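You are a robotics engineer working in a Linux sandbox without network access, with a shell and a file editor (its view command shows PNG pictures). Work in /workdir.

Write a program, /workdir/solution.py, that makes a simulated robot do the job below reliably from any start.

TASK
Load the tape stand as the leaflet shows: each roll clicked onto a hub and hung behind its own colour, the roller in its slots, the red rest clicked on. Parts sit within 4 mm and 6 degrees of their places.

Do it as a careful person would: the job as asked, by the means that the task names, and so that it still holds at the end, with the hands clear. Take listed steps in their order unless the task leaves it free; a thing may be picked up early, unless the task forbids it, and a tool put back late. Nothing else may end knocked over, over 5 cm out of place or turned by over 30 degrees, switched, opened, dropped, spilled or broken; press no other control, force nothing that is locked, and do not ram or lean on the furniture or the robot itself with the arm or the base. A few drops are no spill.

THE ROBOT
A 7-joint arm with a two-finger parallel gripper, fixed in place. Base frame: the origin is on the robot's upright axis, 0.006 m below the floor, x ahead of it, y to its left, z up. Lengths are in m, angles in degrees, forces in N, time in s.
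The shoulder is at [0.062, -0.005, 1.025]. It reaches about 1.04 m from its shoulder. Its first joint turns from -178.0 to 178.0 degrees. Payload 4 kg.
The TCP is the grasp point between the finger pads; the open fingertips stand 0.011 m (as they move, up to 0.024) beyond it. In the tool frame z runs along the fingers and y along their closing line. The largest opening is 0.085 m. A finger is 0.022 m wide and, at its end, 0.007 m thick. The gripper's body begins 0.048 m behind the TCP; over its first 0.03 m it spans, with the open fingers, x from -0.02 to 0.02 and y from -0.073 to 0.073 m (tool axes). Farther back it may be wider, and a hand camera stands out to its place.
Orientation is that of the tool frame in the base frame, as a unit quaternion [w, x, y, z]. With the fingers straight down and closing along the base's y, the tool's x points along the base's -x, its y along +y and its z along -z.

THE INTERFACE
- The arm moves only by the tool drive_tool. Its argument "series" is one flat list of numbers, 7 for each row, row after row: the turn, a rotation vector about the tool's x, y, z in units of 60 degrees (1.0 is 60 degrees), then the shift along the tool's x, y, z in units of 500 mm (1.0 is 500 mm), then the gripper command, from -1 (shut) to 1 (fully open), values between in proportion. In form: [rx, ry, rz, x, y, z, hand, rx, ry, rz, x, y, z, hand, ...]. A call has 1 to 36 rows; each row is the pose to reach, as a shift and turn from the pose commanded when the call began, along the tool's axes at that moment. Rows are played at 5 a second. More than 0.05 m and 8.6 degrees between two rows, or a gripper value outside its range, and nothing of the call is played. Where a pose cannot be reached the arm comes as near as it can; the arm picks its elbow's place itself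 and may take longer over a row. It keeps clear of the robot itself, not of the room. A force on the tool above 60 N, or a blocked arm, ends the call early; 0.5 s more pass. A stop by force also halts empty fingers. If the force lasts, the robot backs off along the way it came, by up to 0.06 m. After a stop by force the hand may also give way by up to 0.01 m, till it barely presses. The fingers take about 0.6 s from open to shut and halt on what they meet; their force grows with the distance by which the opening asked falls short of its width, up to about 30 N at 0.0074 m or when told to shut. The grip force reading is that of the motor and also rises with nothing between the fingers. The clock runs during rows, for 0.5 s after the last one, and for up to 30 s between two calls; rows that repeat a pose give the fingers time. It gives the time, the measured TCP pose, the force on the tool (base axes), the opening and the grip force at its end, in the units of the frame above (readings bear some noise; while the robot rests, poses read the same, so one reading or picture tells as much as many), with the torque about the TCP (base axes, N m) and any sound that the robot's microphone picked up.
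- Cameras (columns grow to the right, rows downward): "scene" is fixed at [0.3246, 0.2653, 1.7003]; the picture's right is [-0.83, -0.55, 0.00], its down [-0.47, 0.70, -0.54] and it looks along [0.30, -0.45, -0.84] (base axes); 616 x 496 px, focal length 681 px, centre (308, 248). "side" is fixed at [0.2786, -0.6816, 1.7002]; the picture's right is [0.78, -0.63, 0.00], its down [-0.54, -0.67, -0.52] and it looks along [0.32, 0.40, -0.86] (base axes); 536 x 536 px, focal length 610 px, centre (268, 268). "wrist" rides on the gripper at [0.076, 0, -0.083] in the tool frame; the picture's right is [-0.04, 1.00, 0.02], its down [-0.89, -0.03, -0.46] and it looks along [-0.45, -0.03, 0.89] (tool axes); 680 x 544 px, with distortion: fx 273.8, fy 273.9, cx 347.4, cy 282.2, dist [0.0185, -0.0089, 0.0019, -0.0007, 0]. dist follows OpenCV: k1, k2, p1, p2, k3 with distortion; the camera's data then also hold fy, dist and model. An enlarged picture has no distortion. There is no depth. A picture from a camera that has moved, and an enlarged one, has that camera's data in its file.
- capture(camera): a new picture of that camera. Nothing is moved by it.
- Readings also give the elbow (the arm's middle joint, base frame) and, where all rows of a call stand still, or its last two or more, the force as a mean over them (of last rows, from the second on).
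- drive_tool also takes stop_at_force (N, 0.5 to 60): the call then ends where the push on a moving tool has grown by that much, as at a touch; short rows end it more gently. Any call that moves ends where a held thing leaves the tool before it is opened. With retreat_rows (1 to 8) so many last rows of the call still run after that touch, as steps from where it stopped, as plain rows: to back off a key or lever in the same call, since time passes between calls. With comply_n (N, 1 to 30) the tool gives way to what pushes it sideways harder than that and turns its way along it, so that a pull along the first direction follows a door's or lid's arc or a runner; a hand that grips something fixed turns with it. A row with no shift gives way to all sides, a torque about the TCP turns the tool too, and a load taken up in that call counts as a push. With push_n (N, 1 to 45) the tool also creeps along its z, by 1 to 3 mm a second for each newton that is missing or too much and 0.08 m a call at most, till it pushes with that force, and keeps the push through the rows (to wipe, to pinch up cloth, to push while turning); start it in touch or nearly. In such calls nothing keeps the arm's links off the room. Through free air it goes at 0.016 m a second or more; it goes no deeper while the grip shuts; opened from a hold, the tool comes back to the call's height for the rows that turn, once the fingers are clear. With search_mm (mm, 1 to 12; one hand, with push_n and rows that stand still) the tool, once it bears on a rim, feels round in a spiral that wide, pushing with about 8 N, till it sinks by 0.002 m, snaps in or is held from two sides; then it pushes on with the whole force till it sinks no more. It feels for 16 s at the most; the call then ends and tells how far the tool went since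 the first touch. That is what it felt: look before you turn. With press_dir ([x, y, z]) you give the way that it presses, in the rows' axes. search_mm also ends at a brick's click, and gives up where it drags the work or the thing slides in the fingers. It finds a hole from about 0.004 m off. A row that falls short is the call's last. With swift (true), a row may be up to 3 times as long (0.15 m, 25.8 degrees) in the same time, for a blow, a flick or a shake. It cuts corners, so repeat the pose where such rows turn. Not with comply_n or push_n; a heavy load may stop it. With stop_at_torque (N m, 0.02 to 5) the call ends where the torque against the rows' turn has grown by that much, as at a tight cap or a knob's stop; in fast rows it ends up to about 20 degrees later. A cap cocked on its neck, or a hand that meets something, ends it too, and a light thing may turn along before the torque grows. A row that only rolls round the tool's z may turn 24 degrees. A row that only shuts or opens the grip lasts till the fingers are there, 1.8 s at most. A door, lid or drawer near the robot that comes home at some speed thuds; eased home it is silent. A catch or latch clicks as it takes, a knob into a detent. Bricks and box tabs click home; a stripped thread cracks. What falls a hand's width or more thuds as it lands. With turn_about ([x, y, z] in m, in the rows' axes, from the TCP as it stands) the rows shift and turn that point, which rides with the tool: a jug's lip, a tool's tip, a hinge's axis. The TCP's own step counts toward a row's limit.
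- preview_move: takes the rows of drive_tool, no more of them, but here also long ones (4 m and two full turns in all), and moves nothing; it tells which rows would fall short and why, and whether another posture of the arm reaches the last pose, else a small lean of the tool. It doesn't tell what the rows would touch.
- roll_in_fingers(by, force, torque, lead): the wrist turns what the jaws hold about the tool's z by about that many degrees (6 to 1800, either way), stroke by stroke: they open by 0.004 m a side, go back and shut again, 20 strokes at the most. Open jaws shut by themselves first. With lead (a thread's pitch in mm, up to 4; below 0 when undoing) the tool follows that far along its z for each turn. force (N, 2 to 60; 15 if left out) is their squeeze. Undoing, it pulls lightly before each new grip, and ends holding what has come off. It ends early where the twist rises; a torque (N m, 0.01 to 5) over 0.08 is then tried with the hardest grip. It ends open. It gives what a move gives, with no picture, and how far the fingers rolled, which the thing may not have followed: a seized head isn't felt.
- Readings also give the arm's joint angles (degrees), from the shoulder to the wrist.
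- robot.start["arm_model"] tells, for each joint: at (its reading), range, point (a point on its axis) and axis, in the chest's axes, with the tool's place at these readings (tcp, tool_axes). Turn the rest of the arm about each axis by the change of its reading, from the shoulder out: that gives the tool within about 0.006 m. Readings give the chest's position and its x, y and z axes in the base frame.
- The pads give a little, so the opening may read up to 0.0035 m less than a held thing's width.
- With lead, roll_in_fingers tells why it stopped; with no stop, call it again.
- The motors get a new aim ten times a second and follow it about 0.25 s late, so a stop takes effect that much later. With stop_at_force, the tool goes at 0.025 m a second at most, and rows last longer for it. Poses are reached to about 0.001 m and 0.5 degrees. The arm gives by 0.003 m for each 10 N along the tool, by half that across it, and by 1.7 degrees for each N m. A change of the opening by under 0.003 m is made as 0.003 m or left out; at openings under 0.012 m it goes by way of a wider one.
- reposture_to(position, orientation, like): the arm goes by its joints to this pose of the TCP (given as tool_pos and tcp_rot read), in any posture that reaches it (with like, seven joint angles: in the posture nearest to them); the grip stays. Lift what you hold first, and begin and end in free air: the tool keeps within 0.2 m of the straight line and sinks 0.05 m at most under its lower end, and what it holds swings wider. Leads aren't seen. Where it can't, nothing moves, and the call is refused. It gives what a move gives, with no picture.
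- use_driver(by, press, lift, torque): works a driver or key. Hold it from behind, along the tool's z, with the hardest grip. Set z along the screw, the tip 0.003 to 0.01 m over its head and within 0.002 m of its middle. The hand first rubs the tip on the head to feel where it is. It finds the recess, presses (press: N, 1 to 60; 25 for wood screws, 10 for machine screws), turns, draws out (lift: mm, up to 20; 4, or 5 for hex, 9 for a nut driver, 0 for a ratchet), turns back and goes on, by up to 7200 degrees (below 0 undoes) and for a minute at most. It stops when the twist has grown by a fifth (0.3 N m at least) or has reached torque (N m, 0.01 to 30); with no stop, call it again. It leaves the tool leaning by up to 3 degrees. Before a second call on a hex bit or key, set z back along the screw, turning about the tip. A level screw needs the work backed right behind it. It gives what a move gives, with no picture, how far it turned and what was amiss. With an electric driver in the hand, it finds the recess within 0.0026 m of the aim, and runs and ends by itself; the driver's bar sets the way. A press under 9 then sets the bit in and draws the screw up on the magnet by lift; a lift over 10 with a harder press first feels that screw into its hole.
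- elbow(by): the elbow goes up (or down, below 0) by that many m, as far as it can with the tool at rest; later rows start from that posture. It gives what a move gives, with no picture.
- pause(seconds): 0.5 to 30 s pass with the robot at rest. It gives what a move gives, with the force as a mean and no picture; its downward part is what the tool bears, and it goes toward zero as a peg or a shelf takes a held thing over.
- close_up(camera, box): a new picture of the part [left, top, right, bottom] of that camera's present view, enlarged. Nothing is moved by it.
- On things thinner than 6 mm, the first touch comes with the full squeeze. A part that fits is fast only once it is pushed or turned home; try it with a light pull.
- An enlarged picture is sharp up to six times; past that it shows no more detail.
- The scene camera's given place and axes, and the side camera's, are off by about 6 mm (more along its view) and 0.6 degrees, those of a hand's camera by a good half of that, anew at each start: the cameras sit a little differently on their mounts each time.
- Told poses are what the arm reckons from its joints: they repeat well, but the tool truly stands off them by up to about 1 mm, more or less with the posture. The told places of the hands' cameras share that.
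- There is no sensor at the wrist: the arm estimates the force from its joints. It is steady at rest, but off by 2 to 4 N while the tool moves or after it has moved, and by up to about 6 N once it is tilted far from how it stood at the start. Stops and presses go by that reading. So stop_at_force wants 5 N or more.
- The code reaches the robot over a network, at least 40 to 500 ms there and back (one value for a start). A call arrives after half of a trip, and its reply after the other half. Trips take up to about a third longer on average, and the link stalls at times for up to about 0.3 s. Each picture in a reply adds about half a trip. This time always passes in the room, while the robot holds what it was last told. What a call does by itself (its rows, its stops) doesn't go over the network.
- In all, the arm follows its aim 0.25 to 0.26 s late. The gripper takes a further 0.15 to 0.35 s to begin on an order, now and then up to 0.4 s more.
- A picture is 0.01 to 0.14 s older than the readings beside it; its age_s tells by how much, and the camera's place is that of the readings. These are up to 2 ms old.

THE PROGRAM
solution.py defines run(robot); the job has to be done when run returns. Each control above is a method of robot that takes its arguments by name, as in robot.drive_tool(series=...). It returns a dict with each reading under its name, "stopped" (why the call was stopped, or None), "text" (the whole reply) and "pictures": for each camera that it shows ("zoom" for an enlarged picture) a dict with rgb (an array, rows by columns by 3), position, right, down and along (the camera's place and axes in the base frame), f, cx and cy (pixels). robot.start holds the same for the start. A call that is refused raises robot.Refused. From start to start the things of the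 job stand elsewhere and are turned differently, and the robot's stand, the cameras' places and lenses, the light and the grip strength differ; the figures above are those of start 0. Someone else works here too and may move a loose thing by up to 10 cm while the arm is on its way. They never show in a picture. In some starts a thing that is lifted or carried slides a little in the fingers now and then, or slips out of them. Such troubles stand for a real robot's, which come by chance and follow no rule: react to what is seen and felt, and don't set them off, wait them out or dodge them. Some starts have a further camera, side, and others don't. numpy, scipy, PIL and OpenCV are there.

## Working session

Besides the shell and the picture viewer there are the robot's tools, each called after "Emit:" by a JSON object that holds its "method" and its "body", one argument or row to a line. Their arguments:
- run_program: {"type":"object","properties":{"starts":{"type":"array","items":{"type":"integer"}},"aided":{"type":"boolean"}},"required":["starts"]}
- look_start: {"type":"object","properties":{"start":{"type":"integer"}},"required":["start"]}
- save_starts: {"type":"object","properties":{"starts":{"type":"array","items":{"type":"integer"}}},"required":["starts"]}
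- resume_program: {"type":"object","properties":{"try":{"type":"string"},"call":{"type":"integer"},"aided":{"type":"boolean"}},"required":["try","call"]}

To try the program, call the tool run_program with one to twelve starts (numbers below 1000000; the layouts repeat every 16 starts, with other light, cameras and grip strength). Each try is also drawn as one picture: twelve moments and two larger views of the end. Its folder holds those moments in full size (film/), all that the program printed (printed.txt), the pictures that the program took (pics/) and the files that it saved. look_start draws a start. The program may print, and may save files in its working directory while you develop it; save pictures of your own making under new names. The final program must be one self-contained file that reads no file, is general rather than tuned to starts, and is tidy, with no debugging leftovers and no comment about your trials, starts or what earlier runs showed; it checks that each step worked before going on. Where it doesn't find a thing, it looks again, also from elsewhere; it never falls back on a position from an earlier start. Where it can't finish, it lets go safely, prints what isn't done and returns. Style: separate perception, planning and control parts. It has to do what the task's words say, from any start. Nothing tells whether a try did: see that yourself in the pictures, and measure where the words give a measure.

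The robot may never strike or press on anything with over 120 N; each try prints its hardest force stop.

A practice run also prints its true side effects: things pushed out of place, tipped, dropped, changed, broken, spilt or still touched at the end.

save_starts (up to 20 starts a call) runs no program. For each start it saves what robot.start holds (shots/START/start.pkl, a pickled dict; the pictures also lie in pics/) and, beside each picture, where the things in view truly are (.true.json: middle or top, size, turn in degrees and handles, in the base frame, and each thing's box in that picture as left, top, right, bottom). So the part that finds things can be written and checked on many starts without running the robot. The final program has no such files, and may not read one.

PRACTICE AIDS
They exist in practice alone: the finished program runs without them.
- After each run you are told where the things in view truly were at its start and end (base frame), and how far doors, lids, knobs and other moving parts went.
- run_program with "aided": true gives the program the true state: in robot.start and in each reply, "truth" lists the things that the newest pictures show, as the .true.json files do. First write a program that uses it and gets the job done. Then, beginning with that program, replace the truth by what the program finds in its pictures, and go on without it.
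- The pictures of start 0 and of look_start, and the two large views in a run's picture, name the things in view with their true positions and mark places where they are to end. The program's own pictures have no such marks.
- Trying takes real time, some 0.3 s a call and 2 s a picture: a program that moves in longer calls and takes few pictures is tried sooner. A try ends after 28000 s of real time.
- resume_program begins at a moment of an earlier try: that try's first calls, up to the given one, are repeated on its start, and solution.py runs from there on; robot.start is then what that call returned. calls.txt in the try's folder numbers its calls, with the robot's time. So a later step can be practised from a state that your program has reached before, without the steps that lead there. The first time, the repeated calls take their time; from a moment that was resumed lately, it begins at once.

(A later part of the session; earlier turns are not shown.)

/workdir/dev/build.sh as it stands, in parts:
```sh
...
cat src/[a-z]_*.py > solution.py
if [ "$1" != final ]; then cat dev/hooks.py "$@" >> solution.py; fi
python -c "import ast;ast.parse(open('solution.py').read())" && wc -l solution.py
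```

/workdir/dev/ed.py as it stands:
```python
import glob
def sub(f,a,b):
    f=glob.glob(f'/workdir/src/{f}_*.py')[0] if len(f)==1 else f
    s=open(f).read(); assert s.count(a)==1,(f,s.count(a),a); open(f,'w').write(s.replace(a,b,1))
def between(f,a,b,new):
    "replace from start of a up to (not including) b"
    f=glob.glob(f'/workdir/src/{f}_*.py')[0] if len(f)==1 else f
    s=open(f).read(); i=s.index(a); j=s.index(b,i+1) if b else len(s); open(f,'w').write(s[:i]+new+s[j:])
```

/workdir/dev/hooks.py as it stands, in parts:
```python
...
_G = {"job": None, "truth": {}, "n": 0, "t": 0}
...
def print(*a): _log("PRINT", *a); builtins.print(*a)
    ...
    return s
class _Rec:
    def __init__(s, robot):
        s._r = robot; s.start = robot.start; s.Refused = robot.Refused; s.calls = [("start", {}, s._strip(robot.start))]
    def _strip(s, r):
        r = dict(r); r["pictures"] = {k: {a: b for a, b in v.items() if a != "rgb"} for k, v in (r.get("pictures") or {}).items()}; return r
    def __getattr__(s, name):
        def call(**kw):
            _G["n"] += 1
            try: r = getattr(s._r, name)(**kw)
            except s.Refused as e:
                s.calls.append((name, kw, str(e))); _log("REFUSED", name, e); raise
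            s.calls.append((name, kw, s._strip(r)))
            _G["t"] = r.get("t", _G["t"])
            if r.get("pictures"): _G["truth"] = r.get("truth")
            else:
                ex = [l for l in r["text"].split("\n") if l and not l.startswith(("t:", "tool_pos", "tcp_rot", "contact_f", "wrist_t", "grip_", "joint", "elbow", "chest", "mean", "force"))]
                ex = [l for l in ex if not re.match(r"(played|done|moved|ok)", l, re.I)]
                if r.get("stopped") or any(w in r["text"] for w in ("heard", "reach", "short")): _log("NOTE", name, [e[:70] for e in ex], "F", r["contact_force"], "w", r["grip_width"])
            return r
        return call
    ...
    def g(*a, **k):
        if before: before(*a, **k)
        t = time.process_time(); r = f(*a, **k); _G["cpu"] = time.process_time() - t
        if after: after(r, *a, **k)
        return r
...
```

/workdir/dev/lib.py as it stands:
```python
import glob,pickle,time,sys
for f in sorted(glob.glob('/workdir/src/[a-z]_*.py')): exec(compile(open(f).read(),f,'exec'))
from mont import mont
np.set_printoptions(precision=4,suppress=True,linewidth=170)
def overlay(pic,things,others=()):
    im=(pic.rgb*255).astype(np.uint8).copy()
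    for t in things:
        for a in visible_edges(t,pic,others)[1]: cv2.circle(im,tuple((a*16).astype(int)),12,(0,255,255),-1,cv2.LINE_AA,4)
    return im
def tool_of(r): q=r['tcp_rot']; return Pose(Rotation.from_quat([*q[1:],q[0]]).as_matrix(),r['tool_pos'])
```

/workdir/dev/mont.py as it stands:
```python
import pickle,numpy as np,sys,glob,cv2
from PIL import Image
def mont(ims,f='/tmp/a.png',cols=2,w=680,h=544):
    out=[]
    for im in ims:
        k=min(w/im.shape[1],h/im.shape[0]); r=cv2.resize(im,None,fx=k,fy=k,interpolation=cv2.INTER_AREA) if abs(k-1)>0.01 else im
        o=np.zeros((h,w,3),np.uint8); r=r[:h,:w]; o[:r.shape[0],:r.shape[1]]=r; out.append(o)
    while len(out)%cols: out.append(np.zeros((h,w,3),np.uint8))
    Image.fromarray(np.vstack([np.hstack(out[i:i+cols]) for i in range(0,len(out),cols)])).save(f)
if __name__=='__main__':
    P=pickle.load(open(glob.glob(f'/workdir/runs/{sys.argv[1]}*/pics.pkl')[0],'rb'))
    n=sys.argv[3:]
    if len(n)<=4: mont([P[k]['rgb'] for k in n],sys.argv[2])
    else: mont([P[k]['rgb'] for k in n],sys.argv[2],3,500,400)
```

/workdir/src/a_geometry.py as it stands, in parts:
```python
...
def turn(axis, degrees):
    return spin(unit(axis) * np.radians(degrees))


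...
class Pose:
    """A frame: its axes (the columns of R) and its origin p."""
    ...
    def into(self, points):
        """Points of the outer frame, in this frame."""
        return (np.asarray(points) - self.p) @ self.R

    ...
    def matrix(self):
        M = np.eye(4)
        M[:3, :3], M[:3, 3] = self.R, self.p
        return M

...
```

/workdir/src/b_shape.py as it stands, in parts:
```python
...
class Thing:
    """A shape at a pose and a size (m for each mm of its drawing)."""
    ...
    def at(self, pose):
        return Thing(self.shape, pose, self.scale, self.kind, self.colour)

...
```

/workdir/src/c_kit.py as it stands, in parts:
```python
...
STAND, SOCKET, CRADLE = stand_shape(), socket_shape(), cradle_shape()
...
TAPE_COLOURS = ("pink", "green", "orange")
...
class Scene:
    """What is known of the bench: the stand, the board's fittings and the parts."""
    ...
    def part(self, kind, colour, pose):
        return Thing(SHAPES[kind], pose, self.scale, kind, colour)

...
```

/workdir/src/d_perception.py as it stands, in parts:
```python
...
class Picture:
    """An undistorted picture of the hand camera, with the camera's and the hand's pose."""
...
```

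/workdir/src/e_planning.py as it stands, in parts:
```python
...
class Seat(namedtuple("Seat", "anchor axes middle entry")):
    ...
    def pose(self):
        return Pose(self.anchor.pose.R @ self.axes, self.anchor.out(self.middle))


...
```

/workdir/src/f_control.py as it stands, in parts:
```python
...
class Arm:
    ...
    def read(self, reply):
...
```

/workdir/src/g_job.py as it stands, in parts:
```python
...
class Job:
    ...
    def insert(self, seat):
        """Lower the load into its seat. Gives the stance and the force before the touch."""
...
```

```bash
cd /workdir/dev && ls ../runs/009_start0/pics | tail -12 | tr '\n' ' '; cat > replay.py <<'E'
"""replay(run, upto): re-run the try's own program on its recorded replies up to a call; gives its namespace and job."""
import pickle,glob,sys,numpy as np,os,io,contextlib
from PIL import Image
class Stop(BaseException): pass
class Refused(Exception): pass
def folder(run): return glob.glob(f'/workdir/runs/{run}')[0]
def calls(run):
    d=folder(run); C=pickle.load(open(d+'/calls.pkl','rb'))
    zs=iter(sorted(glob.glob(d+'/pics/*_zoom.png'),key=lambda f:int(os.path.basename(f).split('_')[0])))
    for n,kw,r in C:
        if n=='close_up' and not isinstance(r,str): r['pictures']['zoom']['file']=next(zs,None)
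    for c,p in C[0][2]['pictures'].items(): p['rgb']=np.array(Image.open(f'{d}/pics/000_{c}.png').convert('RGB'))
    return C
def data(C,i):
    p=dict(C[i][2]['pictures']['zoom']); p['rgb']=np.array(Image.open(p['file']).convert('RGB')); return p
E
python - <<'E'
from ed import *
sub('hooks.py','''            s.calls.append((name, kw, s._strip(r)))
''','''            s.calls.append((name, kw, s._strip(r)))
            if name == "close_up": s.calls[-1][2]["state"] = _state()
''')
sub('hooks.py','class _Rec:','''def _th(t): return t and (t.kind, t.colour, t.pose.matrix())
def _state():
    j = _G["job"]; sc = j.scene
    return dict(cor=j.camera.correction.matrix(), br=j.camera.bracket.matrix(), tool=j.arm.tool.matrix(), opening=j.arm.opening, load=_th(j.arm.load),
                who=[f.name for f in traceback.extract_stack()[-9:-3] if f.name != "g"],
                scene=sc and dict(stand=sc.stand.pose.matrix(), scale=sc.scale, loose=[_th(t) for t in sc.loose], placed=[_th(t) for t in sc.placed.values()], mounted=set(sc.mounted)))
class _Rec:''')
open('lib.py','a').write('''
from replay import calls,data
def P4(M): return Pose(M[:3,:3],M[:3,3])
class St: pass
def state(C,i):
    "picture, scene, load as the program had them at call i"
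    s=C[i][2]['state']; o=St(); o.pic=Picture(data(C,i),P4(s['br']),P4(s['cor']),s['opening']); o.tool=P4(s['tool']); o.opening=s['opening']; o.who=s['who']; o.truth=C[i][2].get('truth'); o.br=P4(s['br']); o.scene=o.load=o.held=None
    if s['scene']:
        d=s['scene']; sc=o.scene=Scene(Thing(STAND,P4(d['stand']),d['scale']),list(TAPE_COLOURS)); mk=lambda t: sc.part(t[0],t[1],P4(t[2]))
        sc.loose=[mk(t) for t in d['loose']]; sc.placed={mk(t).name:mk(t) for t in d['placed']}; sc.mounted=d['mounted']
        if s['load']: o.load=mk(s['load']); o.held=o.load.at(o.tool@o.load.pose)
    return o
''')
E
python - <<'E'
import sys; sys.path.insert(0,'/workdir/dev')
from lib import *
C=calls('009_start0'); D=calls('009_start3')
print([i for i,c in enumerate(D) if c[0]=='close_up'][:40])
for i,c in enumerate(D[:170]):
    if c[0]=='close_up': print(i,[(t['centre'],t['tilt']) for t in c[2]['truth'] if 'hub' in t['name'] and t['centre'][0]<0.58],end='; ')
mont([data(C,i)['rgb'] for i in (255,266,270)]+[data(D,i)['rgb'] for i in (160,164,167)],cols=3,w=500,h=400)
E
```

```text
294_zoom.json 294_zoom.png 306_zoom.json 306_zoom.png 311_zoom.json 311_zoom.png 313_zoom.json 313_zoom.png 315_zoom.json 315_zoom.png 317_zoom.json 317_zoom.png [4, 5, 8, 12, 16, 20, 24, 25, 26, 27, 28, 29, 30, 31, 32, 33, 34, 38, 48, 49, 56, 67, 78, 79, 86, 89, 90, 97, 100, 105, 115, 116, 123, 134, 143, 144, 151, 154, 160, 164]
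4 [([0.568, 0.067, 0.749], 0)]; 5 [([0.568, 0.067, 0.749], 0)]; 8 [([0.568, 0.067, 0.749], 0)]; 12 [([0.568, 0.067, 0.749], 0)]; 16 [([0.568, 0.067, 0.749], 0)]; 20 [([0.568, 0.067, 0.749], 0)]; 24 [([0.568, 0.067, 0.749], 0)]; 25 [([0.568, 0.067, 0.749], 0)]; 26 [([0.568, 0.067, 0.749], 0)]; 27 [([0.568, 0.067, 0.749], 0)]; 28 [([0.568, 0.067, 0.749], 0)]; 29 [([0.568, 0.067, 0.749], 0)]; 30 [([0.568, 0.067, 0.749], 0)]; 31 [([0.568, 0.067, 0.749], 0)]; 32 [([0.568, 0.067, 0.749], 0)]; 33 [([0.568, 0.067, 0.749], 0)]; 34 [([0.568, 0.067, 0.749], 0)]; 38 [([0.568, 0.067, 0.749], 0)]; 48 [([0.568, 0.067, 0.749], 0)]; 49 [([0.568, 0.067, 0.749], 0)]; 56 [([0.568, 0.067, 0.749], 0)]; 67 [([0.556, 0.039, 0.74], 108)]; 78 [([0.556, 0.039, 0.74], 108)]; 79 [([0.556, 0.039, 0.74], 108)]; 86 [([0.556, 0.039, 0.74], 108)]; 89 [([0.556, 0.039, 0.74], 108)]; 90 [([0.556, 0.039, 0.74], 108)]; 97 [([0.556, 0.039, 0.74], 108)]; 100 [([0.556, 0.039, 0.74], 108)]; 105 [([0.556, 0.039, 0.74], 108)]; 115 [([0.556, 0.039, 0.74], 108)]; 116 [([0.556, 0.039, 0.74], 108)]; 123 [([0.556, 0.039, 0.74], 108)]; 134 [([0.556, 0.039, 0.74], 108)]; 143 [([0.556, 0.039, 0.74], 108)]; 144 [([0.556, 0.039, 0.74], 108)]; 151 [([0.556, 0.039, 0.74], 108)]; 154 [([0.556, 0.039, 0.74], 108)]; 160 [([0.556, 0.039, 0.74], 108)]; 164 [([0.556, 0.039, 0.74], 108)]; 165 [([0.556, 0.039, 0.74], 108)]; 166 [([0.556, 0.039, 0.74], 108)]; 167 [([0.556, 0.039, 0.74], 108)]; 168 [([0.556, 0.039, 0.74], 108)]; 169 [([0.556, 0.039, 0.74], 108)]; 
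```

View /tmp/a.png

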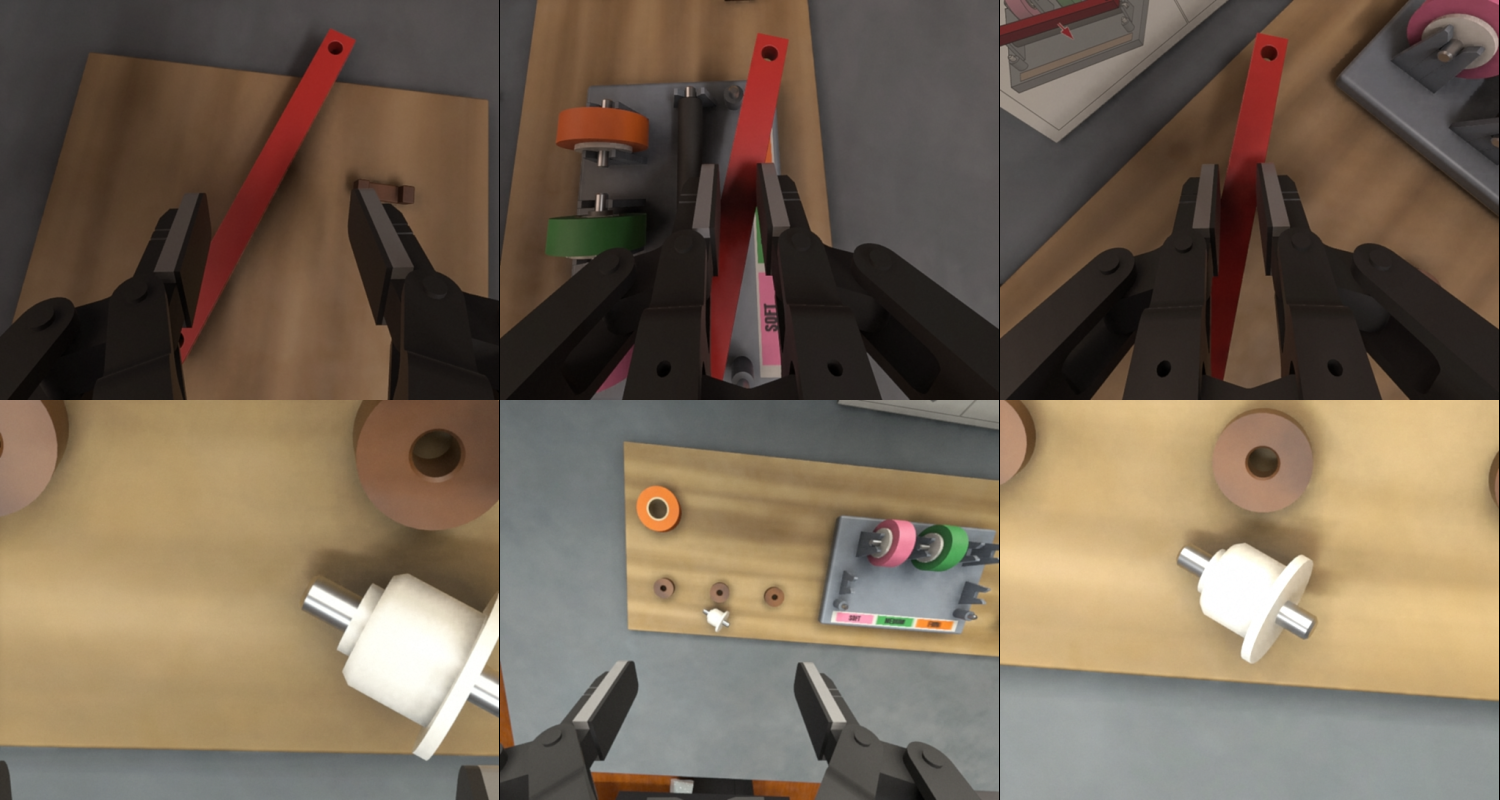

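```bash
cd /workdir/dev && cat > t9.py <<'E'
from lib import *
import re,os
for d in sorted(glob.glob('../runs/00[89]*')):
    L=open(d+('/log.txt' if os.path.exists(d+'/log.txt') else '/printed.txt')).read(); k=float(re.findall(r'scale ([\d.]+)',L)[-1])*1e-3
    C=pickle.load(open(d+'/calls.pkl','rb')); T={}
    for c in C[:30]:
        if not isinstance(c[2],str):
            for t in c[2].get('truth') or []: T[(t['name'],tuple(t['centre']))]=t
    T=list(T.values()); g=lambda n:[t for t in T if n in t['name']]
    b=g('base')[0]; hubs=np.array([t['centre'] for t in g('hub')]); h=hubs[hubs[:,1].argmax()]; r=np.array(g('roller')[0]['centre'])
    P=Pose(turn(Z,b['yaw']+90),[*b['centre'][:2],g('board')[0]['centre'][2]]); f=lambda p:(P.into(p)/k).round(1)
    lf=g('leaflet')[0]
    print(d[8:],k,b['size'],round(b['size'][0]/k/1e3,1),f(hubs).ravel(),f(r),'leaf',f(lf['centre']),lf['yaw']-b['yaw'],(np.array(lf['size'])/k/1e3).round(),(np.array(g('board')[0]['size'])/k/1e3).round())
E
python t9.py; grep -h calib ../runs/009_start8/log.txt; grep -h -E "seated|seat sup" ../runs/009*/log.txt | cut -d']' -f2,3 | cut -c1-75 | grep seated | awk '{print}' | sort -k8 | grep -E "spool" | head -20
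```

```text
008_start2 0.0009901 [0.23, 0.16, 0.065] 0.2 [-46.3 191.6  24.2 -46.4 277.6  24.2 -47.5 362.7  24.2] [ -53.2 -282.8   14.1] leaf [295.5  -2.4 147.5] -4.0 [0. 0. 0.] [1. 0. 0.]
009_start0 0.0008705000000000001 [0.202, 0.141, 0.057] 0.2 [-44.4 191.7  25.3 -44.2 277.2  25.3 -42.8 362.8  25.3] [ -56.9 -283.2   14.9] leaf [291.1  76.8 120.6] -4.0 [0. 0. 0.] [1. 0. 0.]
009_start11 0.0009935 [0.231, 0.161, 0.065] 0.2 [-44.6 191.7  24.2 -44.9 277.2  24.2 -45.4 363.8  24.2] [ -56.1 -283.    14.1] leaf [ 290.7 -110.9  123.8] 3.0 [0. 0. 0.] [1. 0. 0.]
009_start12 0.0009526000000000001 [0.221, 0.154, 0.062] 0.2 [-14.9 166.7  21.  -46.3 278.   24.1 -46.2 363.4  24.1] [ -55.2 -281.8   14.7] leaf [286.4 -87.2 137.5] -1.0 [0. 0. 0.] [1. 0. 0.]
009_start3 0.0008639 [0.201, 0.14, 0.057] 0.2 [-46.2 192.5  25.5 -72.6 312.5  24.3 -46.9 363.9  25.5] [ -54.1 -282.3   15. ] leaf [ 318.  -112.5  128.5] -2.0 [0. 0. 0.] [1. 0. 0.]
009_start4 0.0010184999999999999 [0.237, 0.165, 0.067] 0.2 [-47.  191.9  24.5 -48.  277.3  24.5 -49.1 363.8  24.5] [ -53.  -282.8   14.7] leaf [281.8  88.4 113.9] 2.0 [0. 0. 0.] [1. 0. 0.]
009_start8 0.0010356 [0.241, 0.168, 0.068] 0.2 [-43.5 191.9  25.1 -42.5 277.8  25.1 -42.4 363.8  25.1] [ -57.2 -283.    14.5] leaf [276.5   5.8 126.5] 0.0 [0. 0. 0.] [1. 0. 0.]
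[8 16s] calib 2 sup 0.92 [ 667.1 -273.6  854.2] scale 1.0427 [-1.5  1.7 -0.4] [ 0.4 -0.6  0.2] worst 0.19
[12 26s] calib 3 sup 0.94 [ 663.2 -275.1  856.1] scale 1.0378 [ 1.   4.6 -0.7] [ 0.4 -0.5  0.1] worst 0.89
[16 36s] calib 4 sup 0.89 [ 663.1 -274.8  854.3] scale 1.0378 [0.7 4.8 1.2] [ 0.3 -0.5  0.1] worst 0.94
[20 47s] calib 5 sup 0.86 [ 663.2 -273.5  851.5] scale 1.0356 [-0.3  4.   4.7] [ 0.2 -0.4  0. ] worst 1.26
 seated True sup 0.93 [ 0.5 -0.4  0.4] spool/orange [ 38.  -56.5  48.9
 seated True sup 0.93 [ 0.4 -0.6  0.4] spool/pink [37.6 55.2 48.5
 seated True sup 0.94 [ 0.  -1.2  0.6] spool/green [42.9 -1.2 55.9
 seated True sup 0.94 [ 0.3 -0.5  0.7] spool/pink [43.1 63.7 56. 
 seated True sup 0.92 [-0.9 -0.3 -0. ] spool/green [42.9 -0.3 56.7
 seated True sup 0.94 [-0.2 -0.   0.4] spool/green [37.2 -0.1 48.9
 seated True sup 0.93 [0.2 0.1 0.2] spool/green [37.4  0.1 48.3
 seated True sup 0.93 [-0.7 -0.4  0.2] spool/green [40.3 -0.4 53.3
 seated True sup 0.94 [-1.1 -0.1 -1.5] spool/green [43.4 -0.1 56.2
 seated True sup 0.93 [-1.  -0.6  0.2] spool/orange [ 39.9 -62.   53.3
 seated True sup 0.95 [-0.7 -0.1  0.8] spool/orange [ 42.  -64.3  56.2
 seated True sup 0.93 [-0.9 -0.5 -0.2] spool/orange [ 42.9 -66.3  56.6
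 seated True sup 0.95 [-0.9 -0.9 -1.1] spool/orange [ 43.6 -67.8  56.6
 seated True sup 0.94 [-0.2 -0.1  0.5] spool/pink [37.3 56.1 49. 
 seated True sup 0.92 [-0.5 -0.8  0.3] spool/pink [40.4 60.8 53.3
 seated True sup 0.93 [-0.4  0.1  0.3] spool/pink [43.4 65.9 57. 
 seated True sup 0.93 [-0.7 -1.1 -1.2] spool/pink [43.8 65.8 56.5
```

```bash
cd /workdir/dev && sed -i 's#/k/1e3#/k#g' t9.py && python t9.py | sed 's/.*leaf/leaf/'; cat ../src/g_job.py | sed -n 1,400p | wc -l; grep -n "^def \|^class \|    def " ../src/d_perception.py | sed -n 25,60p
```

```text
leaf [295.5  -2.4 147.5] -4.0 [476. 190. 321.] [847. 273.  25.]
leaf [291.1  76.8 120.6] -4.0 [420. 193. 265.] [848. 272.  25.]
leaf [ 290.7 -110.9  123.8] 3.0 [409. 198. 273.] [849. 273.  25.]
leaf [286.4 -87.2 137.5] -1.0 [435. 211. 300.] [847. 272.  25.]
leaf [ 318.  -112.5  128.5] -2.0 [493. 200. 282.] [848. 273.  25.]
leaf [281.8  88.4 113.9] 2.0 [432. 200. 252.] [848. 273.  26.]
leaf [276.5   5.8 126.5] 0.0 [414. 183. 278.] [850. 273.  25.]
333
215:def find_stand(picture, scale):
222:def calibrate(sightings):
227:    def unpack(v):
231:    def disagreements(v):
240:    def residuals(v):
249:def read_label(picture, stand):
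264:class Overview:
269:    def __init__(self, picture, scene):
279:    def usable_pixels(self):
300:    def masks(self, look):
318:    def lying_poses(self, kind):
326:    def lay(self, part, pixel, height):
332:    def match(self, part, height, mask, box):
359:    def find(self, kind, colour=None):
385:def distinct(parts):
398:def lookalikes(part):
404:def slid_poses(part, tool):
414:def axis_of(part):
418:def is_near(part, other, distance, degrees):
425:def motion(before, after):
431:def identify(guesses, picture, scene):
439:def levelled(part):
```

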